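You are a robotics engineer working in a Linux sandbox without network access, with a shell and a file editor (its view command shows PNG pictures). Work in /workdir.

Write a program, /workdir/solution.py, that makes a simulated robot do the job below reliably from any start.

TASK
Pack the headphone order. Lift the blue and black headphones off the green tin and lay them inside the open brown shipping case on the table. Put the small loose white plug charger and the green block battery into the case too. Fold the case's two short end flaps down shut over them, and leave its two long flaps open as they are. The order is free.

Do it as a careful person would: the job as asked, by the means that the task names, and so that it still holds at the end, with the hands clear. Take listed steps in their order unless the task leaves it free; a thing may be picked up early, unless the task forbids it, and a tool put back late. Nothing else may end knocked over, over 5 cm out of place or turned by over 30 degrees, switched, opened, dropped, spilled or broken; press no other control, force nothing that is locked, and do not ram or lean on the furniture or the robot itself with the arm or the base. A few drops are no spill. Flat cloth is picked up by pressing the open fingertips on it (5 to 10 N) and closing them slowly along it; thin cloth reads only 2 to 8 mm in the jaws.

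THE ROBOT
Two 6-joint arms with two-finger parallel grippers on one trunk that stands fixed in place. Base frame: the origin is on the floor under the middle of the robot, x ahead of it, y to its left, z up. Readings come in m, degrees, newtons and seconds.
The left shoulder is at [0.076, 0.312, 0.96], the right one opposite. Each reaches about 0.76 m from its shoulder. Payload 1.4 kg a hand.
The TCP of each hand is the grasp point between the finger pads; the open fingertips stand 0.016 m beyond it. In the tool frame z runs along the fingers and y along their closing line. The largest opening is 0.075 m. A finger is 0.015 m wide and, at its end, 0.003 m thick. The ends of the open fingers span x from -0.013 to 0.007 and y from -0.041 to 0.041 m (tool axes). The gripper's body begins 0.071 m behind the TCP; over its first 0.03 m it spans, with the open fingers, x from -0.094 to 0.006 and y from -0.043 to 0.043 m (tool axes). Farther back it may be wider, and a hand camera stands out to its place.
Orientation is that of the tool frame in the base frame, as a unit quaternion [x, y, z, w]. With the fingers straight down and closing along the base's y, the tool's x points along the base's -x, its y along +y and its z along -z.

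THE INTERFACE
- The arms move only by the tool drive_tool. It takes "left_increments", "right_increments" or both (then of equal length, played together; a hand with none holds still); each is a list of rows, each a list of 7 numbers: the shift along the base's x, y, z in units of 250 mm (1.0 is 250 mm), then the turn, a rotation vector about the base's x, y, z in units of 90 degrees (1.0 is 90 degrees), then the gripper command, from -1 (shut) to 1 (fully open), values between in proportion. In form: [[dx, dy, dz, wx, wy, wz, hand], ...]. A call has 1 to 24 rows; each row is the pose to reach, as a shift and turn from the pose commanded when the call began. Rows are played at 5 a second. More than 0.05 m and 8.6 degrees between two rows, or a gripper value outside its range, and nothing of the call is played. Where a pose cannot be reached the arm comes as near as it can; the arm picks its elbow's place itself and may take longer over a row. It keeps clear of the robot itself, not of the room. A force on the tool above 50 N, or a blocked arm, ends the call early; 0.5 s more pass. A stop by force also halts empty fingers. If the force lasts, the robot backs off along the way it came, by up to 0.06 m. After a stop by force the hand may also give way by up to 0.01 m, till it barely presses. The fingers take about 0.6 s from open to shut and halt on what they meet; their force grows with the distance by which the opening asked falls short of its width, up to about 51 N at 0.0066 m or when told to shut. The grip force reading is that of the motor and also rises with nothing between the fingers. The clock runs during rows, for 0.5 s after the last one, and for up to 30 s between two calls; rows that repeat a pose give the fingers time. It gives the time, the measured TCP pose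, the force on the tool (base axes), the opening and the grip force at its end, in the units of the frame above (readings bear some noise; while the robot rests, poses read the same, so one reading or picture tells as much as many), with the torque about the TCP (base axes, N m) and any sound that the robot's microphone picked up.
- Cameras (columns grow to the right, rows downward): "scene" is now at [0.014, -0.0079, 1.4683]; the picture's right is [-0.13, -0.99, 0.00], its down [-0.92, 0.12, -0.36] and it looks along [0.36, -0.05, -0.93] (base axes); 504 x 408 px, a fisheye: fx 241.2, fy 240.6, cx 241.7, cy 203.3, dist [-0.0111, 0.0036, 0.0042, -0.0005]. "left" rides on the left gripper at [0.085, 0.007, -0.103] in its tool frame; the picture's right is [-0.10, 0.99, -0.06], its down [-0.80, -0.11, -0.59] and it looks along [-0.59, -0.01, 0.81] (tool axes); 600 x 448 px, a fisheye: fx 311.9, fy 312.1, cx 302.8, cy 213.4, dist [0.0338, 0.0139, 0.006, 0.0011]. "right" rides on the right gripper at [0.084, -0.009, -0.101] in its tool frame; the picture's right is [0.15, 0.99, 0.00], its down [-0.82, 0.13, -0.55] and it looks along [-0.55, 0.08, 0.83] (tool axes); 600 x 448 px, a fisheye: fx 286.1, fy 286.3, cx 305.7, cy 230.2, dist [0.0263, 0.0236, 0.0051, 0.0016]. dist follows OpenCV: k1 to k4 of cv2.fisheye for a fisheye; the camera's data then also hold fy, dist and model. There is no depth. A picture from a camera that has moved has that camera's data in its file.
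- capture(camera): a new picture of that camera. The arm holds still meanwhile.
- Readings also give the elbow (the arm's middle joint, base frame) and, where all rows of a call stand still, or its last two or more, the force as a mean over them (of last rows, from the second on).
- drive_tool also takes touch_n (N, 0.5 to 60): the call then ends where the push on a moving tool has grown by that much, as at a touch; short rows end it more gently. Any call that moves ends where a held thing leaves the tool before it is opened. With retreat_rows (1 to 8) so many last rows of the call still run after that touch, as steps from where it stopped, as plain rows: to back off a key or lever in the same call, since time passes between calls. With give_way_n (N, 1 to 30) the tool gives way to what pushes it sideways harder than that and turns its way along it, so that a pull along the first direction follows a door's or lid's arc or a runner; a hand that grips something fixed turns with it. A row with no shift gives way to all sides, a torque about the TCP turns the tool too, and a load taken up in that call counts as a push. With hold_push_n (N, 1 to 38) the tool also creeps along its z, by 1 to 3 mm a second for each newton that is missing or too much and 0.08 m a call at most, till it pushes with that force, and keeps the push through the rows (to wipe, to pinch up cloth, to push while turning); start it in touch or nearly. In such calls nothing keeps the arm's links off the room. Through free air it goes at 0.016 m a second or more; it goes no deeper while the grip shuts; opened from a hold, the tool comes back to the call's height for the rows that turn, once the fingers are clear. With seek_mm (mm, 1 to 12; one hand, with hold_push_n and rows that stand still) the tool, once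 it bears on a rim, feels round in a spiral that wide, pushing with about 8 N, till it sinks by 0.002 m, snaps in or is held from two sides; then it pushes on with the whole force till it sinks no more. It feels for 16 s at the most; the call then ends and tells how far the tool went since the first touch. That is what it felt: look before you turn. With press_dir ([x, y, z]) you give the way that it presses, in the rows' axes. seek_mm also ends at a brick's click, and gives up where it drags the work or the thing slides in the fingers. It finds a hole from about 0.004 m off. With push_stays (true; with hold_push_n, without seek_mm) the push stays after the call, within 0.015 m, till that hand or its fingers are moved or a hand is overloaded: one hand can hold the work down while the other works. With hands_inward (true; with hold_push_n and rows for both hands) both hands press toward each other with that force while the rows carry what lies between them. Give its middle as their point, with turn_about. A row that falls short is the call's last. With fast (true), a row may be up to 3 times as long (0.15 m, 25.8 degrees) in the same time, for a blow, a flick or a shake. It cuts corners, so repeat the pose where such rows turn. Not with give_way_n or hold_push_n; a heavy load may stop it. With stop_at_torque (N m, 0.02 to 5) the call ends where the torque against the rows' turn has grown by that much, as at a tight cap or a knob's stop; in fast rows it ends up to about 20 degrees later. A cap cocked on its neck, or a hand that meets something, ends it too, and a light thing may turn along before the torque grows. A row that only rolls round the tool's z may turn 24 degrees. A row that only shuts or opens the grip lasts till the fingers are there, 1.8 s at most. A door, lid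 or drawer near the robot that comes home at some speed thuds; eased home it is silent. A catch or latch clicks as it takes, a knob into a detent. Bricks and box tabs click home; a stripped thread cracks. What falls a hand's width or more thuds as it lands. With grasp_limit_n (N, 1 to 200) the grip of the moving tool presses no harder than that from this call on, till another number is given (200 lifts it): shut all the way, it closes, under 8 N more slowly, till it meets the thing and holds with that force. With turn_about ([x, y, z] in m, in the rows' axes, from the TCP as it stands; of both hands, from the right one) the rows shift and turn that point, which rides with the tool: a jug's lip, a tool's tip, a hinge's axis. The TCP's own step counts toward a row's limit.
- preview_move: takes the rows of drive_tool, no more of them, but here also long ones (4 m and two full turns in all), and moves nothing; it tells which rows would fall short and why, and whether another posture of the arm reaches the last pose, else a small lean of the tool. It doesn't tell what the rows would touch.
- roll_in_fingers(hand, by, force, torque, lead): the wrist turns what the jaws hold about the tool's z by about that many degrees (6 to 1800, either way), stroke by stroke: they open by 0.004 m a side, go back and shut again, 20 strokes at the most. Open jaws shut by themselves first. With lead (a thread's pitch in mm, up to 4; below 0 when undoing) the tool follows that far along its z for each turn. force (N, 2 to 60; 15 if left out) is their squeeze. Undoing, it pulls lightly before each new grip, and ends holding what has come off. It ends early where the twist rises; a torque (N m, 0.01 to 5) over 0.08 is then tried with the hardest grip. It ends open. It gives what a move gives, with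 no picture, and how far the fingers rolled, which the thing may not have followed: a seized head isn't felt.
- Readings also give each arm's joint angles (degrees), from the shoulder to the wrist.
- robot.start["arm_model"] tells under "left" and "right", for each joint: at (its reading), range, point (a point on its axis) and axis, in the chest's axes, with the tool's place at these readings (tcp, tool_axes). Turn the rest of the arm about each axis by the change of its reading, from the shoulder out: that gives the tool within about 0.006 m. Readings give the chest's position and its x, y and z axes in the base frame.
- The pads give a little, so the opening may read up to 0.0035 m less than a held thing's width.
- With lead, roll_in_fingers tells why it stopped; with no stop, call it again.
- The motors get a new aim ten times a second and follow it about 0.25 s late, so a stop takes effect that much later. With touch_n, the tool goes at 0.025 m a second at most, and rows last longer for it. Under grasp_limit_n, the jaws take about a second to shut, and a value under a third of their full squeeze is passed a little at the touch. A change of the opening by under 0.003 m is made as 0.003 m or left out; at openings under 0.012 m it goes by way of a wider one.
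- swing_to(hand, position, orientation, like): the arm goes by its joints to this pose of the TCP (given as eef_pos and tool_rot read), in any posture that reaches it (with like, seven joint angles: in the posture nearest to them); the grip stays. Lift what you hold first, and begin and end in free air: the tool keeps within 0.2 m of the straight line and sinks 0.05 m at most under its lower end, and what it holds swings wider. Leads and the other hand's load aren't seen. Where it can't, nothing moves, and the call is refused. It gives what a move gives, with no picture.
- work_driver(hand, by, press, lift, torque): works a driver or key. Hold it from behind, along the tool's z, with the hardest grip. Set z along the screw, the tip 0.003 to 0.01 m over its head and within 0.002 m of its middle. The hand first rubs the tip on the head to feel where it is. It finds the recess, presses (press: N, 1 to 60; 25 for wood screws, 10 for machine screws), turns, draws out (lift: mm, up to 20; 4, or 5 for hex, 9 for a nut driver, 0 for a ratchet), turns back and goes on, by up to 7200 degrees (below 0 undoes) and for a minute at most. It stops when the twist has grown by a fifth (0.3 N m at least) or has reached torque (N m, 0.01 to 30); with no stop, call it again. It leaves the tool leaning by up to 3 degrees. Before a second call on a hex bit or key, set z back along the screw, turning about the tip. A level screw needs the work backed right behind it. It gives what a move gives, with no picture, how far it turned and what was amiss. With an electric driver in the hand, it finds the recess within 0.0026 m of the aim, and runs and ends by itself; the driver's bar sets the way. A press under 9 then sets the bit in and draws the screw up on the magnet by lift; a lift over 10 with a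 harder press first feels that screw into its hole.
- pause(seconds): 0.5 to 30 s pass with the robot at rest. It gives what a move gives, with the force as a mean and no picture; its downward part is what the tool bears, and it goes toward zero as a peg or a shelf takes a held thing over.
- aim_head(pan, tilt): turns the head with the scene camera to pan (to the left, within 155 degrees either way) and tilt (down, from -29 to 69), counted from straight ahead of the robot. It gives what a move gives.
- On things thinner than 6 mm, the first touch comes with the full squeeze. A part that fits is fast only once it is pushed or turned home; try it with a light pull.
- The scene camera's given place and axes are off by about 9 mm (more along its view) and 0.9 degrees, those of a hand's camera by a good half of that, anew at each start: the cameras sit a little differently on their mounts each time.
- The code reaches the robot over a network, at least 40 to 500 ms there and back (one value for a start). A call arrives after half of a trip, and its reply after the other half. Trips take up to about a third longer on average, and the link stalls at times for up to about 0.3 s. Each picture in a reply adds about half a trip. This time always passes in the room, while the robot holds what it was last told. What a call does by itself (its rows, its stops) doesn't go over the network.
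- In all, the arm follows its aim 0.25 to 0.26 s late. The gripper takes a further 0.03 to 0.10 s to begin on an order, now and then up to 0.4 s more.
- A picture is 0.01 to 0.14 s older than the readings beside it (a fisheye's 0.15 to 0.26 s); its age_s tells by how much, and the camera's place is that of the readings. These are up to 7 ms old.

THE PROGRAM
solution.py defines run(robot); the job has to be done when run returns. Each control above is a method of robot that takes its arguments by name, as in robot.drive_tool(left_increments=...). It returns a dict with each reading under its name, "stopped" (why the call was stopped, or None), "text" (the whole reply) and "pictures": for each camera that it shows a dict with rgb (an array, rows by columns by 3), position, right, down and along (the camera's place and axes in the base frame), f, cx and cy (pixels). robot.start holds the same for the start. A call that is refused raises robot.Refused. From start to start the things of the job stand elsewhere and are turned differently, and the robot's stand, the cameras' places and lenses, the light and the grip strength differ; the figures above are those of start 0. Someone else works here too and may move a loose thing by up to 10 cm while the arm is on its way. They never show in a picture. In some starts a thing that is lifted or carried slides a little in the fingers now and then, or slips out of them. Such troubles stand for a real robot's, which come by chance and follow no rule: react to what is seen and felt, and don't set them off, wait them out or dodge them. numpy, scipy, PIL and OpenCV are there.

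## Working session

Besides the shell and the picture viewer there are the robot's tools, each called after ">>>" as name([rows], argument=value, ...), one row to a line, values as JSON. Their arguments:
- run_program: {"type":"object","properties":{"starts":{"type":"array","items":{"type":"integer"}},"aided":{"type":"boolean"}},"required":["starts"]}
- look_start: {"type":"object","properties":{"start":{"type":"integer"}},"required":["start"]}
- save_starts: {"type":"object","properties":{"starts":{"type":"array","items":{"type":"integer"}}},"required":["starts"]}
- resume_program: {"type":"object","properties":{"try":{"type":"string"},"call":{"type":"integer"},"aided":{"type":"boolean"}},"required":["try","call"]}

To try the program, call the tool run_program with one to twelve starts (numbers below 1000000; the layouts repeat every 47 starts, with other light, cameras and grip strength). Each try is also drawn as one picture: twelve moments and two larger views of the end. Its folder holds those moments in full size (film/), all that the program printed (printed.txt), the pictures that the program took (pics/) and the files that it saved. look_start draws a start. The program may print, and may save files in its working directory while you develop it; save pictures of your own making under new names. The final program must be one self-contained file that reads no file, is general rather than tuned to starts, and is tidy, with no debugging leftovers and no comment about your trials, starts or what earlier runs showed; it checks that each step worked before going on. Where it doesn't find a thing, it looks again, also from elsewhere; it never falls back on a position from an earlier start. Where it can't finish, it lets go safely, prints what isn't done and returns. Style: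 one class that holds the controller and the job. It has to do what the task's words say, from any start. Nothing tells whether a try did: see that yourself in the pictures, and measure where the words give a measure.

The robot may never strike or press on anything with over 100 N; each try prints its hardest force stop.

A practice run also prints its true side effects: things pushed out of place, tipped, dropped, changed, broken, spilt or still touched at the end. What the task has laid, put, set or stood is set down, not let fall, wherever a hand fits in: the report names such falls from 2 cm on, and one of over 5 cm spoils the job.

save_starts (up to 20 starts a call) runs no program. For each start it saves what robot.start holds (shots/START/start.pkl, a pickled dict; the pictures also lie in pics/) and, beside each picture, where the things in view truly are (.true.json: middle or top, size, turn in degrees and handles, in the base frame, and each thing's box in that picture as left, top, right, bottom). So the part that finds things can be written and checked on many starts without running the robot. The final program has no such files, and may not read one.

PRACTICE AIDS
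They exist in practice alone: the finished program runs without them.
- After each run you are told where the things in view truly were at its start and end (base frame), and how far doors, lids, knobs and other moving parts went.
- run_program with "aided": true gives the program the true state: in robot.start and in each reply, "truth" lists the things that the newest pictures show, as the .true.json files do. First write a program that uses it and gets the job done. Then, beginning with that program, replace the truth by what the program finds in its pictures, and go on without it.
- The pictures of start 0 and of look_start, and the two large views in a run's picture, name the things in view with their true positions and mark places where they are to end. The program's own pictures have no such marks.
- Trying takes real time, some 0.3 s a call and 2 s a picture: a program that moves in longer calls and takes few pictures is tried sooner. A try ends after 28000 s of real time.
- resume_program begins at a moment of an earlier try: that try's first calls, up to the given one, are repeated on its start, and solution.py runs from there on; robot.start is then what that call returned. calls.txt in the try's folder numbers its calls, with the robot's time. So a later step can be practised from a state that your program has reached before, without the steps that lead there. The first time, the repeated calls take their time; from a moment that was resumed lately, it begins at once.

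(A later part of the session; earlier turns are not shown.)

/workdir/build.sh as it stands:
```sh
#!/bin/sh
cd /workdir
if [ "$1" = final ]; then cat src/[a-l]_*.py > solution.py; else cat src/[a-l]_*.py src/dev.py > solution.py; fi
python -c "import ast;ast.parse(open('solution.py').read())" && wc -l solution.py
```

```bash
cd /workdir && cat src/f_flap.py src/h_find.py
```

```text
# ---------------------------------------------------------------- planning the folding of a flap
SHUT, BENT = -np.pi / 2, -0.4
TOW_OPENING = 0.045


def pushing(base, flap, u, boxes):
    """Postures in which the shut fingers bear on a flap's outside, and their costs.

    A sample holds the fingertip's place along and away from the hinge, the tool's pitch, yaw and roll.
    A standing flap is pushed near its end, where it takes the least force, so that the case stays put.
    """
    outside = np.cross(flap.side, flap.up)
    tip = flap.hinge + u[:, :1] * flap.side + u[:, 1:2] * flap.up
    R = tool_toward(base, tip, u[:, 2:])
    finger = hand_balls(0.0)[:FINGERS]
    local = (tip[:, None] - flap.hinge + (finger[:, :3] - FINGERTIP) @ np.swapaxes(R, 1, 2)) @ flap_box(flap)[1]
    beside = np.hypot(np.maximum(np.abs(local[..., 0]) - flap.half, 0), np.maximum(local[..., 1] - flap.length, 0))
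    thick = np.sqrt(np.maximum(finger[:, 3] ** 2 - beside ** 2, 0))
    lift = np.where(beside < finger[:, 3] + 0.003, thick + CARD - local[..., 2], 0).max(1)
    q, cost, near, middles, radii = pose_arm(base, tip + lift[:, None] * outside - R @ FINGERTIP, R, 0.0)
    upright = np.cos(min(flap.angle, 0)) ** 2
    cost += crowding(flap.half - np.abs(u[:, 0]), 0.032) + (lift / 0.04) ** 2
    cost += crowding(flap.length - np.hypot(u[:, 1], lift), 0.034 - 0.013 * upright)
    cost += crowding(u[:, 1] - 0.01, 0.07) + 1.5 * upright * np.maximum(flap.length / u[:, 1] - 1.15, 0)
    rest = box_distance(middles[:, FINGERS:], [flap_box(flap)]) - radii[FINGERS:]
    cost[near] += crowding((box_distance(middles, boxes) - radii).min(1), 0.03) + crowding(rest.min(1), 0.03)
    return q, cost


def plan_stroke(base, case, index, boxes):
    """Postures that push a flap from just outside of where it stands toward shut, as far as they can follow it.

    Their cost is the worst one till the flap stands upright or has got well on.
    """
    def cost_of(u, angle):
        return pushing(base, with_flap(case, index, angle).flaps[index], u, boxes)

    rng, flap = np.random.default_rng(0), case.flaps[index]
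    angles = np.linspace(flap.angle + 0.15, SHUT - 0.22, int((flap.angle - SHUT) / 0.14) + 4)
    low, high = np.array([[-flap.half, 0.03, 1.5, -1.3, -2.0], [flap.half, flap.length, 3.7, 1.3, 2.0]])
    u = evolve(lambda x: cost_of(x, angles[0])[1], rng.uniform(low, high, (5000, 5)), low, high)[0][None]
    ways, costs, total = np.zeros((1, 0, 6)), np.zeros((1, 0)), np.zeros(1)
    for angle in angles:
        q, cost = cost_of(u, angle)
        keep = varied_best(u, total + cost, low, high, 40)
        parent = np.r_[keep, rng.choice(keep, 1000)]
        noise = rng.normal(0, 0.04, (len(parent), 5)) * (rng.random((len(parent), 5)) < 0.6)
        noise[:len(keep)] = 0
        ways, costs = np.concatenate([ways, q[:, None]], 1)[parent], np.c_[costs, cost][parent]
        u, total = u[parent] + noise * (high - low), (total + cost)[parent] + 2 * norm(noise)
    count = np.argmax(np.r_[costs[0], np.inf] > np.clip(costs[0, :3].max() + 1, 3, 6))
    cost = costs[0, angles > min(flap.angle - 0.6, 0)].max() + 0.02 * min(costs[0].max(), 10)
    return Rec(way=ways[0, :count], angles=angles[:count], cost=cost + HOPELESS * (count < 3))


def towing(base, cases, index, angle, u, boxes):
    """Postures that turn a short flap toward an angle while the case goes through some places, and their worst cost.

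    A sample holds the grip's place along and away from the hinge, the tool's turn in the flap's
    plane, which way round the hand is, and the flap's last angle.
    """
    postures, worst = [], 0
    for part, case in zip(np.linspace(0, 1, len(cases)), cases):
        flap = case.flaps[index]
        swing = turn(part * (u[:, 4:] - flap.angle) * flap.side)
        y = np.where(u[:, 3:4] < 0, -1, 1) * np.cross(flap.side, flap.up)
        z = np.sin(u[:, 2:3]) * flap.side - np.cos(u[:, 2:3]) * flap.up
        p = flap.hinge + (swing @ (u[:, :1] * flap.side + u[:, 1:2] * flap.up)[..., None])[..., 0]
        q, cost, near, middles, radii = pose_arm(base, p, swing @ np.stack([np.cross(y, z), y, z], -1), TOW_OPENING)
        rest = box_distance(flap.hinge + (middles[:, FINGERS:] - flap.hinge) @ swing[near], [flap_box(flap)])
        cost[near] += crowding((box_distance(middles, boxes + case_boxes(case, index)) - radii).min(1), 0.03)
        cost[near] += crowding((rest - radii[FINGERS:]).min(1), 0.03)
        postures.append(q)
        worst = np.maximum(worst, cost)
    inset = np.minimum(flap.half - np.abs(u[:, 0]), flap.length - u[:, 1])
    effort = 0.3 * (u[:, 4] - angle) ** 2 + 0.3 * (u[:, 0] / flap.half) ** 2
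    return np.stack(postures, 1), worst + crowding(inset, 0.045) + effort


def slid(case, goal):
    """The case at a goal (x, y, table height, yaw)."""
    return make_case(np.r_[goal, case.v[4:]])


def case_track(case, goal, count):
    return [slid(case, place) for place in np.linspace(case.v[:4], goal, count)]


def remoteness(move):
    """About how far a move (x, y, height, yaw) takes the case's walls."""
    return norm(move * np.array([1, 1, 0, 0.13]))


def plan_tow(base, case, index, goal, boxes, bend=False):
    """Postures that slide the case to a goal by a short flap, which stays about as it is or is bent well in."""
    def held(u, steps):
        return towing(base, case_track(case, goal, steps), index, SHUT if bend else flap.angle, u, boxes)

    flap = case.flaps[index]
    least, most = (-1.0, BENT - 0.15) if bend else (min(flap.angle, -0.2), 0.9)
    low, high = np.array([[-flap.half, 0.03, -1.9, -1, least], [flap.half, flap.length, 1.9, 1, most]])
    u = np.random.default_rng(0).uniform(low, high, (3000, 5))
    best, cost = evolve(lambda x: held(x, 3 + bend)[1], u, low, high, 5)
    return Rec(way=held(best[None], 12)[0][0], cost=cost / (1 + bend), angle=best[4], u=best)


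def tow_goals(case, home, table, boxes, farther=0.0, suits=None):
    """Well spread, suitable places that the case can be slid to, touching nothing and hardly farther back than home."""
    def depth(goal):
        return (case_edges(slid(case, goal), 2)[0].reshape(4, 7, 2, 3)[:, 4] @ table.axes[:, 0]).max()

    def gap(goal):
        return box_distance(np.vstack([case_edges(c)[0] for c in case_track(case, goal, 4)]), boxes).min()

    samples, shortest = (3000, 1.0) if suits else (600, 0.3)
    moves = np.random.default_rng(0).uniform([-0.16, -0.14, 0, -0.5], [farther, 0.14, 0, 0.5], (samples, 4))
    goals = home + np.c_[moves[:, :3] @ table.axes.T * np.linspace(shortest, 1, samples)[:, None], moves[:, 3]]
    deepest, least_gap = depth(home) + farther + 0.012, min(gap(case.v[:4]) - 0.003, 0.025)
    goals = [goal for goal in goals[over_table(table, goals[:, :3]) > 0.085]
             if (not suits or suits(slid(case, goal))) and depth(goal) < deepest and gap(goal) > least_gap]
    chosen = [case.v[:4]]
    for _ in goals[:18]:
        chosen.append(max(goals, key=lambda goal: remoteness(goal - chosen).min()))
    return chosen[1:]


# ---------------------------------------------------------------- ways out of tight places
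WITHDRAW_SHIFTS = np.array([[x, y, z] for x in (-12, -4, 0, 4, 12) for y in (-12, -4, 0, 4, 12) for z in (3, 12)]) / 1e3
WITHDRAW_TURNS = np.vstack([np.zeros(3), np.eye(3), -np.eye(3), CORNERS[::2] * [1, 1, 0]]) * 0.05


def withdraw(base, q, opening, boxes, load=None, height=0.0):
    """Postures from a tight place out into free air, with all of the hand and its load above a height."""
    shifts = np.repeat(WITHDRAW_SHIFTS, len(WITHDRAW_TURNS), 0)
    turns = np.tile(WITHDRAW_TURNS, (len(WITHDRAW_SHIFTS), 1))
    effort = 0.25 * norm(shifts[:, :2]) - 0.3 * shifts[:, 2] + 0.015 * norm(turns)
    way, start = [q], forward(base, q)[0]
    for _ in range(30):
        p, R, _ = forward(base, way[-1])
        q, room = inverse(base, p + shifts, turn(turns) @ R)
        usable = np.flatnonzero(room >= min(room.max(), 0))
        middles, radii = arm_balls(base, q[usable], opening, load)
        gap = box_distance(middles, boxes) - radii
        pressure = 0.008 * np.log(np.exp(-gap / 0.008).sum(1) + np.exp(-5))
        best = np.argmin(pressure + effort[usable])
        way.append(q[usable[best]])
        if gap[best].min() > 0.04 and (middles[best, :, 2] - radii).min() > height and norm(p - start) > 0.05:
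            break
    return np.array(way)


# ---------------------------------------------------------------- finding the things
# Length, width and height of a block of size 1 on each of its faces, the usual one first.
BLOCKS = {"battery": np.array([[0.0255, 0.0165, 0.043], [0.043, 0.0255, 0.0165], [0.043, 0.0165, 0.0255]]),
          "charger": np.array([[0.043, 0.035, 0.0245], [0.043, 0.0245, 0.035], [0.035, 0.0245, 0.043]])}
EXTENT = {"battery": np.array([0.02, 0.02, 0.02]), "charger": np.array([0.025, 0.025, 0.012]),
          "headphones": np.array([0.07, 0.07, 0.03])}
SLANT = {"battery": 0.6, "charger": 0.0, "headphones": 0.0}
SPACE = np.vstack([CORNERS, CORNERS / 2])
BLUE, BLACK, GREEN, LIME = range(4)
SURE, FAIR = 0.55, 0.35
CLOSE = 0.47


def in_sight(view, case):
    """1 where a picture shows what lies on the table or in the case, unhidden by the hand or by cardboard."""
    cols, rows = view.lens.size
    pixels = np.dstack(np.meshgrid(np.arange(1.5, cols, 4), np.arange(1.5, rows, 4)))
    covered = hidden(view.p, on_level(view, pixels, case.table + 0.04), case_boxes(case) + TRUNK[:1])
    return view.free * cv2.resize(1 - cv2.dilate(covered.astype(np.float32), disc(1)), (int(cols), int(rows)))


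def classify(view, case):
    """A view as colour classes, tones (brightness, tint, paleness, busyness) and grain (the edges' doubled directions).

    Lime is a green that is yellower than that of the print on the table.
    """
    light = cv2.GaussianBlur(np.log(view.grey), (0, 0), 0.8)
    share = np.exp(light - np.percentile(light[view.free > 0], 80))
    blue = ramp(view.blue, 0.15, 0.3) * ramp(view.blue - view.red, 0.25, 0.45)
    green = ramp(view.red, -0.05, -0.15) * ramp(view.blue, -0.04, -0.11)
    black = ramp(share, 0.45, 0.3) * ramp(view.red, -0.25, -0.12) * (1 - blue)
    pale = ramp(share, 0.25, 0.45) * ramp(np.abs(view.red - view.blue), 0.3, 0.2) * (1 - green)
    hue = np.divide(*(cv2.GaussianBlur(green * part, (0, 0), 2) - 1e-6 for part in (view.blue, view.red)))
    printed = np.clip(np.percentile(np.r_[hue[green * view.free > 0.9], 0.5], 40), 0.42, 0.6)
    down, right = np.gradient(cv2.GaussianBlur(light, (0, 0), 0.8))
    grain = np.dstack([right ** 2 - down ** 2, 2 * right * down]) / (right ** 2 + down ** 2 + 1e-4)[..., None]
    return Rec(lens=view.lens, p=view.p, R=view.R, red=view.red, sight=in_sight(view, case),
               grain=cv2.GaussianBlur(grain, (0, 0), 1),
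               classes=np.float32(np.dstack([blue, black, green, green * ramp(hue - printed, 0.03, 0.17)])),
               tones=np.float32(np.dstack([light, cv2.GaussianBlur(view.red - view.blue, (0, 0), 1.5), pale,
                                           cv2.GaussianBlur(np.hypot(*np.gradient(light)), (0, 0), 1.5)])))


def shown(view, place, extent):
    """The share of a space round a place that a view shows."""
    return sample(view.sight, project(view, place + SPACE * extent)).mean()


def headphone_patches():
    """Points on the headphones, their outward areas and their colours."""
    patches, toe = [], yaw_matrix(CUP_TOE)
    for angle in np.arange(14) * np.pi / 7:
        ring = np.array([np.cos(angle), 0, np.sin(angle)])
        for side, colour in ((1, BLUE), (-1, BLACK)):
            axis = np.array([0, side, 0])
            for radius, offset, facing, area in ((1, 0.2, 0, 9e-5), (0.97, 0.6, 0.3, 9e-5),
                                                 (0.85, 0.9, 1.1, 11e-5), (0.5, 1, np.pi / 2, 14e-5)):
                patches.append((CUP + toe @ (CUP_HALF * (radius * ring + offset * axis)),
                                area * toe @ (np.cos(facing) * ring + np.sin(facing) * axis), colour))
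    for k, (a, b) in enumerate(zip(BAND, BAND[1:])):
        outward, (thick, high) = np.cross(UP, unit(b - a)), (0.005, 0.016) if k < 2 else (0.011, 0.026)
        for part in (1 / 6, 1 / 2, 5 / 6):
            for way, offset, width in ((UP, high * UP, thick), *((s * outward, s * thick * outward + z * high * UP, high / 2)
                                                                for s in (1, -1) for z in (0.5, -0.5))):
                patches.append((a + part * (b - a) + offset / 2, way * width * norm(b - a) / 3,
                                BLUE if k + part < 2.7 else BLACK))
    points, areas, colours = map(np.array, zip(*patches))
    return np.vstack([points, points * MIRROR]), np.vstack([areas, areas * MIRROR]), np.r_[colours, colours]


def battery_patches(size, colour):
    """Points on the battery, their outward areas and their colours; the ends, with the terminals, count for less."""
    face = np.array([[1, y, z] for y in np.linspace(-0.8, 0.8, 5) for z in np.linspace(-0.8, 0.8, 5)])
    points = np.vstack([np.roll(sign * face, k, 1) for k in range(3) for sign in (1, -1)][:5])
    areas = size.prod() / size / len(face) * np.where(size == size.max(), 0.4, 1)
    return (points + UP) * size / 2, np.trunc(points) * areas, np.full(len(points), colour)


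def placed(u, points):
    """Points of a shape turned and sized by each sample (x, y, level, yaw, size), not yet shifted."""
    return points @ np.swapaxes(turn(u[:, 3:4] * UP), 1, 2) * u[:, 4, None, None]


def cover(views, patches, u):
    """For each sample of a shape's pose, its area that has the right colour and its area in sight, in all views."""
    points, areas = placed(u, patches[0]) + u[:, None, :3], placed(u, patches[1]) * u[:, 4, None, None]
    right = seen = 0
    for view in views:
        ray, pixels = view.p - points, project(view, points)
        weight = np.maximum(np.einsum("ijk,ijk->ij", areas, ray), 0) * sample(view.sight, pixels)
        weight *= (norm(view.p - u[:, :3]) ** -3 * view.lens.f[0] ** 2)[:, None]
        right += (weight * sample(view.classes, pixels)[:, np.arange(points.shape[1]), patches[2]]).sum(1)
        seen += weight.sum(1)
    return right, seen


def best_pose(misfit, limits, count=1200):
    """The sample (x, y, level, yaw, size) of least misfit within limits, and that misfit."""
    return evolve(misfit, np.random.default_rng(0).uniform(*limits, (count, 5)), *limits, 8, count // 8)


def fit_patches(views, patches, limits, count=1200):
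    """The pose of a coloured shape that suits the views best, and the share of it that has the right colour."""
    def misfit(u):
        right, seen = cover(views, patches, u)
        return 0.45 * seen - right

    best = best_pose(misfit, limits, count)[0]
    right, seen = cover(views, patches, best[None])
    return best, right[0] / (seen[0] + 20)


def fit_headphones(views, limits, on_tin):
    """The headphones by their blue and black, and by whether the green of their tin shows within them."""
    points, areas, colours = headphone_patches()
    lift = on_tin * 2 * TIN_HALF[2]
    u, quality = fit_patches(views, (points + lift * UP, areas, colours), limits, 2400)
    within_ring = level_grid(u, 0.03, u[2] + lift, 0.004)
    green = [sample(ramp(view.red, -0.05, -0.13) * view.sight, project(view, within_ring)).mean() for view in views]
    quality -= 0.3 * abs(on_tin - ramp(max(green), 0.2, 0.4))
    return make_headphones(u + [0, 0, lift * u[4], 0, 0]), u, quality


def fit_battery(views, limits, size, on_print):
    """The battery by its green, which must not go on round it."""
    patches = battery_patches(size, GREEN)
    u, quality = fit_patches(views, patches, limits)
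    right, seen = cover(views, patches, np.array([u, u * [1, 1, 1, 1, 1.8] - [0, 0, 0.4 * size[2], 0, 0]]))
    quality -= 0.7 * (right[1] - right[0]) / (seen[1] - seen[0] + 20)
    quality *= 1 - 0.6 * on_print * (1 - cover(views, battery_patches(size, LIME), u[None])[0][0] / (right[0] + 1))
    return make_block("battery", np.r_[u[:4], u[4] * size]), u, quality


def tones_at(view, points):
    pixels = project(view, points)
    light, tint, pale, busy = np.moveaxis(sample(view.tones, pixels), -1, 0)
    return Rec(light=light, tint=tint, pale=pale, busy=np.tanh(busy / 0.04), seen=sample(view.sight, pixels))


def edge_along(view, points, direction):
    """How clearly a view shows an edge through each row of points, along a direction."""
    pixels, tangent, _ = edge_frames(view, points, direction)
    (x, y), (even, odd) = np.moveaxis(tangent, -1, 0), np.moveaxis(sample(view.grain, pixels), -1, 0)
    return ((even * (y * y - x * x) - odd * 2 * x * y) * sample(view.sight, pixels)).mean(-1)


def charger_likeness(view, size, u):
    """For each sample of a pose, how much a view shows a plain, pale block with its shadow, prongs and socket.

    The arrays run over the samples, the block's four sides and some points along each side.
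    """
    def blend(values, weights):
        return (values * weights).sum(1) / (weights.sum(1) + 0.5)

    origin, scale = u[:, None, None, :3], u[:, 4, None, None, None]
    outward = heading(u[:, 3:4] + np.arange(4) * np.pi / 2)[:, :, None]
    to_side, rise = outward * scale * size[[0, 1, 0, 1], None, None] / 2, scale * size[2] * UP
    sideways, to_corner = np.roll(outward, -1, 1), np.roll(to_side, -1, 1)
    foot = origin + to_side + to_corner * np.linspace(-0.68, 0.68, 5)[:, None]
    facing = (unit(view.p - foot) * outward)[:, :, 2].sum(2)
    outline, shows = foot + rise * (facing <= 0)[..., None, None], ramp(facing, 0.1, 0.5)
    uprights = origin + 0.95 * (to_side + to_corner) + rise * np.c_[[0.3, 0.5, 0.7]]
    stands_out = (facing * np.roll(facing, -1, 1) < 0) * np.maximum(shows, np.roll(shows, -1, 1))
    edges = (np.sort(edge_along(view, outline - 0.001 * outward, sideways)) @ [0.18, 0.2, 0.08, 0.07]
             + 0.3 * blend(edge_along(view, foot + rise - 0.0015 * outward, sideways), shows)
             + 0.17 * blend(edge_along(view, uprights, UP), stands_out))

    core, inner = (tones_at(view, foot + rise - inset * outward) for inset in (0.009, 0.0045))
    rind, near, around, far = (tones_at(view, outline + gap * outward) for gap in (-0.004, 0.002, 0.004, 0.009))
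    warmer = np.tanh((np.minimum(rind.tint, core.tint + 0.005) - around.tint) / 0.015) * np.maximum(around.pale, 0.5)
    tinted = np.where(around.tint - core.tint > 0.15, 1.0, warmer) * around.seen
    shadow = np.tanh((far.light - near.light) / 0.08) * far.seen
    uneven = np.minimum(np.abs(core.light - inner.light) / 0.12, 1) + core.busy
    faces = (0.23 * tinted + 0.37 * shadow - 0.13 * uneven - 0.18 * (2 - core.pale - rind.pale)) * core.seen

    end, spread = (origin + to_side + rise / 2)[:, :1], sideways[:, :1] * np.reshape([-1, 1, -2, 2], (4, 1, 1))
    pins = end + 0.0095 * spread + outward[:, :1] * np.c_[[0.006, 0.009, 0.012, 0.015]]
    prongs, back = tones_at(view, pins), tones_at(view, (foot + rise / 2)[:, 2])
    busy = (prongs.busy * prongs.seen).mean(2)
    socket = np.tanh(2 * np.maximum(back.light[:, ::4].min(1) - back.light[:, 2], 0)) * back.seen[:, 2] * shows[:, 2]
    return (edges + faces.mean((1, 2)) + 0.25 * edge_along(view, pins[:, :2], outward[:, :1]).min(1)
            + 0.16 * (busy[:, :2].min(1) - busy[:, 2:].mean(1)) + 0.22 * socket)


def fit_charger(views, limits, size):
    """The charger as the clearest view shows it, refitted within a little of that to each view."""
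    def fit(view, bounds, count):
        return best_pose(lambda x: -charger_likeness(view, size, x), bounds, count)

    lead = min((fit(view, limits, 1000) for view in views), key=lambda found: found[1])[0]
    near = np.clip(lead + np.outer([-1, 1], [0.012, 0.012, 0.002, 0.15, 0.03]), *(limits + [[-0.005], [0.005]]))
    poses, misfits = zip(*(fit(view, near, 400) for view in views))
    u = np.average(poses, 0, np.maximum(np.negative(misfits), 0.05) ** 2)
    return make_block("charger", np.r_[u[:4], u[4] * size]), u, -np.mean(misfits)


def fit_thing(name, views, case, stance, guess, freedom):
    """A thing in one of its stances, within some freedom of a guess of (x, y, level, yaw, size)."""
    limits, outside = np.array([guess - freedom, guess + freedom]), not within(case, guess[:3])
    if name == "headphones":
        thing, u, quality = fit_headphones(views, limits, outside and stance == 0)
    elif name == "battery":
        thing, u, quality = fit_battery(views, limits, BLOCKS[name][stance], outside)
    else:
        thing, u, quality = fit_charger(views, limits, BLOCKS[name][stance])
    shares = np.array([shown(view, thing.middle, EXTENT[name]) for view in views])
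    close = sum(norm(view.p - thing.middle) < CLOSE and share > 0.6 for view, share in zip(views, shares))
    return Rec(**vars(thing), u=u, stance=stance, quality=quality * (0.6 + 0.4 * shares.max()), close=close)


def ring_kernel(radius, width):
    """Weights along a ring, and the directions to its middle."""
    offsets = np.mgrid[-20:21, -20:21]
    distance = np.hypot(*offsets) + 1e-9
    weights = np.exp(-((distance - radius) / width) ** 2)
    return weights / weights.sum(), -offsets / distance


def inward_rise(image, seen, radius, noise):
    """For each point of an image, how steadily the values rise toward it across a ring of some radius."""
    slope, (ring, directions) = np.array(np.gradient(image)), ring_kernel(radius, 2.5)
    slope *= seen / (np.hypot(*slope) + noise)
    return sum(cv2.filter2D(part, -1, ring * direction) for part, direction in zip(slope, directions))


def thing_cue(name, view, pixels, step):
    """How much the pixels of a level grid look like a thing's middle."""
    blue, _, green, lime = cv2.split(sample(view.classes * view.sight[..., None], pixels))
    if name == "headphones":
        return cv2.filter2D(blue, -1, ring_kernel(0.078 / step, 0.02 / step)[0])
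    if name == "battery":
        return cv2.GaussianBlur(0.25 * green + 0.75 * lime, (0, 0), 0.006 / step)
    light, tint, pale, _ = cv2.split(sample(view.tones, pixels))
    seen, unprinted = sample(view.sight, pixels), cv2.blur(cv2.morphologyEx(light, cv2.MORPH_CLOSE, disc(1)), (3, 3))
    outline = inward_rise(light, seen, 0.02 / step, 0.02) - 0.5 * inward_rise(unprinted, seen, 0.031 / step, 0.01)
    rough = cv2.GaussianBlur(np.tanh(np.hypot(*np.gradient(light)) / 0.06), (0, 0), 0.005 / step)
    plain = cv2.erode(pale * seen, disc(1)) + 1e-4
    near, wide = (cv2.GaussianBlur(tint * plain, (0, 0), s) / cv2.GaussianBlur(plain, (0, 0), s)
                  for s in (0.007 / step, 0.025 / step))
    return (0.08 + outline + 0.25 * np.tanh((near - wide) / 0.012) - 0.3 * rough) * cv2.erode(pale, disc(0.007 / step))


def sharpness(view, grid, pixels):
    """How well a view shows each point of a level grid."""
    return sample(view.sight, pixels) * np.clip(0.35 * (view.p - grid)[..., 2] / norm(view.p - grid) ** 2, 0, 1) ** 2


def work_area(table, grid):
    return (over_table(table, grid) > -0.01) & ((grid - table.corner) @ table.axes[:, 0] < 0.5)


def likely_places(name, views, case, table):
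    """The places in the work area that look most like a thing."""
    step, height, count = (0.006, 0.08, 2) if name == "headphones" else (0.002, 0.023, 10)
    grid = level_grid(case.foot, 0.6, case.table + height, step)
    total, seen = 0, 0.3
    for view in views:
        pixels = project(view, grid)
        weight = sharpness(view, grid, pixels)
        total, seen = total + weight * thing_cue(name, view, pixels, step), seen + weight
    score = total / seen * work_area(table, grid) * np.exp(-(norm(grid - case.foot) / 0.7) ** 2)
    peak = (score == ndimage.maximum_filter(score, 25)) & (score > max(0.3 * score.max(), 0.004))
    return grid[peak][np.argsort(-score[peak])[:count]]


def find_thing(name, views, case, table, missed=()):
    """The best fit of a thing anywhere in the work area, to the two newest views of its place.

    A fit counts for less where the fingers have shut on nothing before.
    """
    def fit(place, stance):
        seen = [view for view in views if shown(view, place, EXTENT[name]) > 0.6]
        seen = sorted(seen, key=lambda view: norm(view.p - place) < CLOSE - 0.02)[-2:]
        seen = seen or [max(views, key=lambda view: shown(view, place, EXTENT[name]))]
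        reach, level = 0.05 if name == "headphones" else 0.019, case.table + FLOOR * within(case, place)
        thing = fit_thing(name, seen, case, stance, np.r_[place[:2], level, 0, 1.05], [reach, reach, 0.002, 3.5, 0.17])
        thing.quality -= 0.1 * sum(norm(thing.middle - miss) < 0.02 for miss in missed)
        return thing

    found = sorted((fit(place, 0) for place in likely_places(name, views, case, table)), key=lambda t: -t.quality)
    found += [fit(thing.middle, stance) for thing in found[:2] for stance in (1, 2)[:1 + (name in BLOCKS)]]
    return max(found, key=lambda thing: thing.quality - 0.08 * bool(thing.stance), default=Rec(quality=0, close=0))


def least_seen(views, case, table, near, tried):
    """The part of the work area that the views show worst, rather near a place and not among those tried."""
    grid = level_grid(case.foot, 0.6, case.table + 0.02, 0.01)
    wanting = work_area(table, grid) * np.exp(-(norm(grid - near) / 0.4) ** 2)
    for view in views:
        wanting *= 1 - 0.8 * sharpness(view, grid, project(view, grid))
    for place in tried:
        wanting *= ramp(norm((grid - place)[..., :2]), 0.05, 0.15)
    return grid.reshape(-1, 3)[cv2.GaussianBlur(wanting, (0, 0), 3).argmax()]
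```

```bash
cd /workdir && cat tools/sm.sh tools/lg.sh; cat runs/026_start93/printed.txt runs/026_start140/printed.txt; grep -n -B8 -A3 '^!' runs/026_start93/log.txt | cut -c1-230 | head -90
```

```text
#!/bin/sh
# summary log
grep -n -E "found \{name|last look|^! (last_look|play|check_hold|locate|plan_packing|travel|tow|stroke|confirm|check_case)|^< best_transfer|^> (pack|take|tow|stroke|look_closely)|capture (left|right)" /workdir/runs/$1/log.txt | sed -E 's/ v=\[[^]]*\]//; s/name=//; s/quality/q/; s/ +/ /g' | cut -c1-${2:-150}
#!/bin/sh
# compact log
grep -v -E '^> (photograph|settle|look_at|travel|best_push|best_tow|best_transfer|room_for|locate|confirm|approach|last_look)|^< (plan_pack|look_at|approach|room_for|locate)' /workdir/runs/$1/log.txt | cut -c1-${2:-210}
Setback: stopped in row 3 (left hand): the held thing left the tool; the commanded pose is now the measured one.
Setback: the fingers missed the charger.
The order is packed and the end flaps are shut.
Setback: stopped in row 9 (left hand): the held thing left the tool; the commanded pose is now the measured one.
The order is packed and the end flaps are shut.
1413-   #145 left 1 t 330.3 [0.7455, 0.1834, 0.8469] F [6.6, -0.5, 2.9] open 0.0748 0.0  
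1414-      off [ 2. -1.  6.]
1415-   #146 left 1 t 331.2 [0.7456, 0.1835, 0.8464] F [-0.5, -0.8, 4.5] open 0.0748 0.2  
1416-      off [ 2. -1.  6.]
1417-   #147 left 3 t 332.4 [0.7461, 0.1834, 0.8456] F [7.2, -2.2, 6.1] open 0.0748 0.0  
1418-      off [ 3. -1. 17.]
1419-> set_grip left 0.000 35
1420-   #148 left 3 t 334.7 [0.7557, 0.181, 0.8537] F [13.1, -2.9, -0.1] open 0.0177 0.0 stopped in row 3 (left hand): the held thing left the tool; the commanded pose is now the measured one ['stopped in row 3 (left hand): the he
1421:! set_grip stopped in row 3 (left hand): the held thing left the tool; the commanded pose is now the measured one
1422:! seize stopped in row 3 (left hand): the held thing left the tool; the commanded pose is now the measured one
1423:! take stopped in row 3 (left hand): the held thing left the tool; the commanded pose is now the measured one
1424:! pack stopped in row 3 (left hand): the held thing left the tool; the commanded pose is now the measured one
1425-> recover
1426-> set_grip left 0.000 35
1427-   #150 left 3 t 337.5 [0.7552, 0.1817, 0.854] F [2.7, -0.7, 0.2] open 0.0 15.3  
--
1810-   #173 left 1 t 392.0 [0.7477, 0.203, 0.8486] F [7.7, -2.5, 2.0] open 0.0748 0.0  
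1811-      off [ 2. -1.  8.]
1812-   #174 left 1 t 392.8 [0.7476, 0.203, 0.8485] F [6.7, -2.0, 1.1] open 0.0748 0.1  
1813-      off [ 2. -1.  8.]
1814-   #175 left 3 t 394.0 [0.7491, 0.2027, 0.8481] F [0.4, -1.4, 2.6] open 0.0748 0.1  
1815-      off [ 4. -1. 19.]
1816-> set_grip left 0.000 35
1817-   #176 left 3 t 396.8 [0.7519, 0.205, 0.8459] F [9.5, -2.3, 1.3] open 0.0 34.3  
1818:! seize the fingers missed the charger
1819:! take the fingers missed the charger
1820:! pack the fingers missed the charger
1821-> recover
1822-> set_grip left 0.000 35
1823-   #178 left 3 t 399.7 [0.7519, 0.2049, 0.8454] F [-1.6, 0.2, 1.3] open 0.0 34.6  
```

```bash
cd /workdir && ./build.sh final && cp solution.py /tmp/final0.py && awk 'length>120 {print FILENAME": "FNR": "length}' src/[a-l]_*.py; python - <<'E'
import ast,re
s=open('/tmp/final0.py').read()
t=ast.parse(s)
names=[n.name for n in ast.walk(t) if isinstance(n,(ast.FunctionDef,ast.ClassDef))]
for n in t.body:
    if isinstance(n,ast.Assign):
        for x in ast.walk(n.targets[0]):
            if isinstance(x,ast.Name): names.append(x.id)
for n in names:
    if len(re.findall(r'\b'+n+r'\b',s))<2: print('unused',n)
E
python -m pyflakes solution.py 2>&1 | head; ./build.sh
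```

```text
2006 solution.py
src/c_case.py: 373: 122
src/e_plan.py: 120: 129
src/h_find.py: 65: 125
src/k_control.py: 90: 121
src/k_control.py: 115: 121
src/k_control.py: 245: 122
src/k_control.py: 246: 122
src/k_control.py: 269: 122
src/l_job.py: 105: 121
src/l_job.py: 106: 123
unused __init__
python3.13: No module named pyflakes
2093 solution.py
```

```bash
cd /workdir && sh tools/sm.sh 026_start93 170 | grep -v capture | sed -n 1,140p | grep -v "best_transfer" ; echo; sh tools/sm.sh 026_start140 170 | grep -v capture | grep -v best_transfer
```

```text
52: found {battery u=[ 0.634 0.127 0.817 -3.464 1.038] q=0.968 stance=0 close=2}
55: found {charger u=[ 0.199 0.554 0.819 -2.628 1.212] q=0.333 stance=0 close=0}
56:> look_closely charger [0.735 0.316 0.837]
62: found {charger u=[0.72 0.161 0.817 2.083 0.931] q=0.579 stance=2 close=1}
63:> look_closely charger [0.72 0.161 0.837]
69: found {charger u=[0.745 0.176 0.815 2.06 0.995] q=0.723 stance=0 close=2}
72: found {headphones u=[0.365 0.704 0.816 0.319 1.149] q=0.591 stance=0 close=0}
73:> look_closely headphones [0.365 0.704 0.909]
83: found {headphones u=[0.363 0.709 0.815 0.368 1.173] q=0.719 stance=0 close=1}
84:> look_closely headphones [0.363 0.709 0.91 ]
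90: found {headphones u=[0.363 0.709 0.816 0.374 1.174] q=0.807 stance=0 close=2}
92:> pack battery
469:> tow [0.513 0.41 0.817 1.592]
544:> take {hand=left cost=1.196 taken=1.180 u=[ 0.648 -0.183 -0.34 0. -0.001 -0.122 0.05 -2.882 0.001 0.035]}
571: last look {battery u=[ 0.637 0.124 0.812 -3.537 1.033] q=1.326 stance=0 close=1}
598:> look_closely battery [0.564 0.15 0.84 ]
606: found {battery u=[ 0.563 0.15 0.817 -0.833 1.06 ] q=1.075 stance=0 close=1}
607:> look_closely battery [0.563 0.15 0.84 ]
613: found {battery u=[0.563 0.149 0.815 2.154 1.056] q=1.029 stance=0 close=2}
667: last look {battery u=[0.553 0.143 0.82 2.341 1.085] q=1.116 stance=0 close=1}
708:> look_closely battery [0.541 0.445 0.845]
716: found {battery u=[0.544 0.445 0.821 2.615 1.025] q=1.067 stance=0 close=1}
718:> pack charger
1297:> tow [0.596 0.467 0.817 1.544]
1344: found {charger u=[0.738 0.183 0.816 1.349 1.101] q=0.417 stance=0 close=0}
1345:> look_closely charger [0.745 0.176 0.828]
1354: found {charger u=[0.738 0.176 0.817 1.946 1.072] q=0.709 stance=0 close=1}
1355:> look_closely charger [0.738 0.176 0.83 ]
1361: found {charger u=[0.742 0.178 0.814 1.902 1.047] q=0.968 stance=0 close=2}
1390:> take {hand=left cost=11.814 taken=11.648 u=[-0.838 -0.34 -0.09 0. 0.004 -0.075 -0.013 -0.552 -0.13 0.115]}
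1407: last look {charger u=[0.754 0.181 0.813 2.117 1.029] q=0.740 stance=0 close=1}
1437:> pack charger
1439: found {charger u=[0.739 0.197 0.819 2.167 1. ] q=0.542 stance=0 close=0}
1440:> look_closely charger [0.755 0.182 0.837]
1449: found {charger u=[0.744 0.196 0.815 2.101 0.991] q=0.751 stance=0 close=1}
1450:> look_closely charger [0.744 0.196 0.827]
1456: found {charger u=[0.744 0.199 0.816 2.066 1.033] q=0.991 stance=0 close=2}
1780:> take {hand=left cost=8.650 taken=8.031 u=[-0.811 -0.378 0.6 0.001 0.003 -0.034 -0.022 -0.327 -0.413 0.231]}
1804: last look {charger u=[0.765 0.199 0.81 2.221 1.059] q=0.739 stance=0 close=1}
1833:> pack charger
1835: found {charger u=[0.719 0.223 0.82 1.712 0.89 ] q=0.505 stance=0 close=0}
1836:> look_closely charger [0.752 0.205 0.837]
1845: found {charger u=[ 0.723 0.219 0.818 -3.241 1.036] q=0.615 stance=0 close=1}
1846:> look_closely charger [0.723 0.219 0.831]
1852: found {charger u=[0.724 0.221 0.818 3.095 1.019] q=0.852 stance=0 close=2}
1882:> take {hand=left cost=2.167 taken=1.959 u=[-0.845 -0.245 0.097 -0.001 0.004 -0.094 -0.012 -0.905 -0.075 0.042]}
1901: last look {charger u=[0.72 0.223 0.815 3.128 1.006] q=0.855 stance=0 close=1}

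52: found {battery u=[ 0.634 0.127 0.816 -3.5 1.064] q=1.038 stance=0 close=1}
53:> look_closely battery [0.634 0.127 0.839]
59: found {battery u=[ 0.637 0.128 0.815 -3.276 1.22 ] q=0.895 stance=0 close=2}
62: found {charger u=[0.744 0.175 0.816 1.951 1.017] q=0.778 stance=0 close=1}
63:> look_closely charger [0.744 0.175 0.829]
69: found {charger u=[0.746 0.174 0.816 1.999 0.979] q=0.802 stance=0 close=2}
72: found {headphones u=[0.353 0.704 0.818 0.308 1.214] q=0.587 stance=0 close=0}
73:> look_closely headphones [0.353 0.704 0.916]
83: found {headphones u=[0.358 0.716 0.817 0.376 1.177] q=0.689 stance=0 close=1}
84:> look_closely headphones [0.358 0.716 0.912]
90: found {headphones u=[0.359 0.717 0.815 0.378 1.183] q=0.660 stance=0 close=2}
92:> pack battery
469:> tow [0.495 0.438 0.816 0.726]
544:> take {hand=left cost=1.343 taken=1.342 u=[-0.744 -0.29 0.184 0.001 -0. 0.035 0.03 1.232 -0.006 0.014]}
564: last look {battery u=[ 0.648 0.123 0.808 -3.399 1.19 ] q=0.908 stance=0 close=1}
605:> look_closely battery [0.503 0.474 0.848]
613: found {battery u=[ 0.503 0.474 0.82 -2.062 1.021] q=1.109 stance=0 close=1}
615:> pack charger
1194:> tow [0.555 0.517 0.816 1.035]
1237: found {charger u=[0.746 0.187 0.815 1.292 1.057] q=0.471 stance=0 close=0}
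1238:> look_closely charger [0.746 0.174 0.828]
1247: found {charger u=[0.747 0.181 0.817 2.045 1.023] q=0.748 stance=0 close=1}
1248:> look_closely charger [0.747 0.181 0.829]
1254: found {charger u=[0.746 0.179 0.817 2.006 1.023] q=1.028 stance=0 close=2}
1283:> take {hand=left cost=5.113 taken=3.921 u=[-0.838 -0.376 0.482 0.002 0.003 -0.041 -0.056 -0.34 -0.437 0.432]}
1307: last look {charger u=[0.755 0.183 0.815 2.037 1.02 ] q=0.801 stance=0 close=1}
1338:> pack charger
1340: found {charger u=[0.729 0.205 0.816 1.157 0.983] q=0.597 stance=0 close=0}
1341:> look_closely charger [0.724 0.169 0.836]
1350: found {charger u=[0.728 0.197 0.818 2.611 0.97 ] q=0.632 stance=0 close=1}
1351:> look_closely charger [0.728 0.197 0.83 ]
1358: found {charger u=[0.731 0.198 0.817 2.636 1.061] q=0.805 stance=0 close=2}
1388:> take {hand=left cost=2.466 taken=1.504 u=[-0.806 -0.275 0.091 0.003 0.002 0.002 -0.04 -0.843 -0.495 0.202]}
1407: last look {charger u=[0.736 0.198 0.814 2.714 1.094] q=0.815 stance=0 close=1}
1452:> look_closely charger [0.593 0.487 0.834]
1460: found {charger u=[0.6 0.491 0.821 1.896 1.061] q=1.317 stance=0 close=1}
1462:> pack headphones
1465:> look_closely headphones [0.359 0.717 0.91 ]
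1471: found {headphones u=[0.361 0.712 0.816 0.37 1.18 ] q=0.788 stance=0 close=1}
1472:> look_closely headphones [0.361 0.712 0.911]
1478: found {headphones u=[0.36 0.712 0.818 0.356 1.186] q=0.726 stance=0 close=2}
1494:> take {hand=left cost=0.575 taken=0.098 u=[-0.39 -0.012 0.06 -0. 0.002 0.036 0.013 1.527 0.029 0.181]}
1513: last look {headphones u=[0.359 0.712 0.81 0.404 1.203] q=0.761 stance=0 close=1}
1560:> look_closely headphones [0.567 0.543 0.857]
1568: found {headphones u=[0.565 0.553 0.822 1.954 1.181] q=0.824 stance=0 close=1}
1571:> stroke 0
1615:> tow [0.549 0.363 0.816 1.652]
1721:> tow [0.555 0.366 0.816 1.157]
1762:> tow [0.573 0.35 0.816 1.081]
1803:> tow [0.572 0.348 0.816 1.067]
1845:> stroke 2
1903:> stroke 2
```

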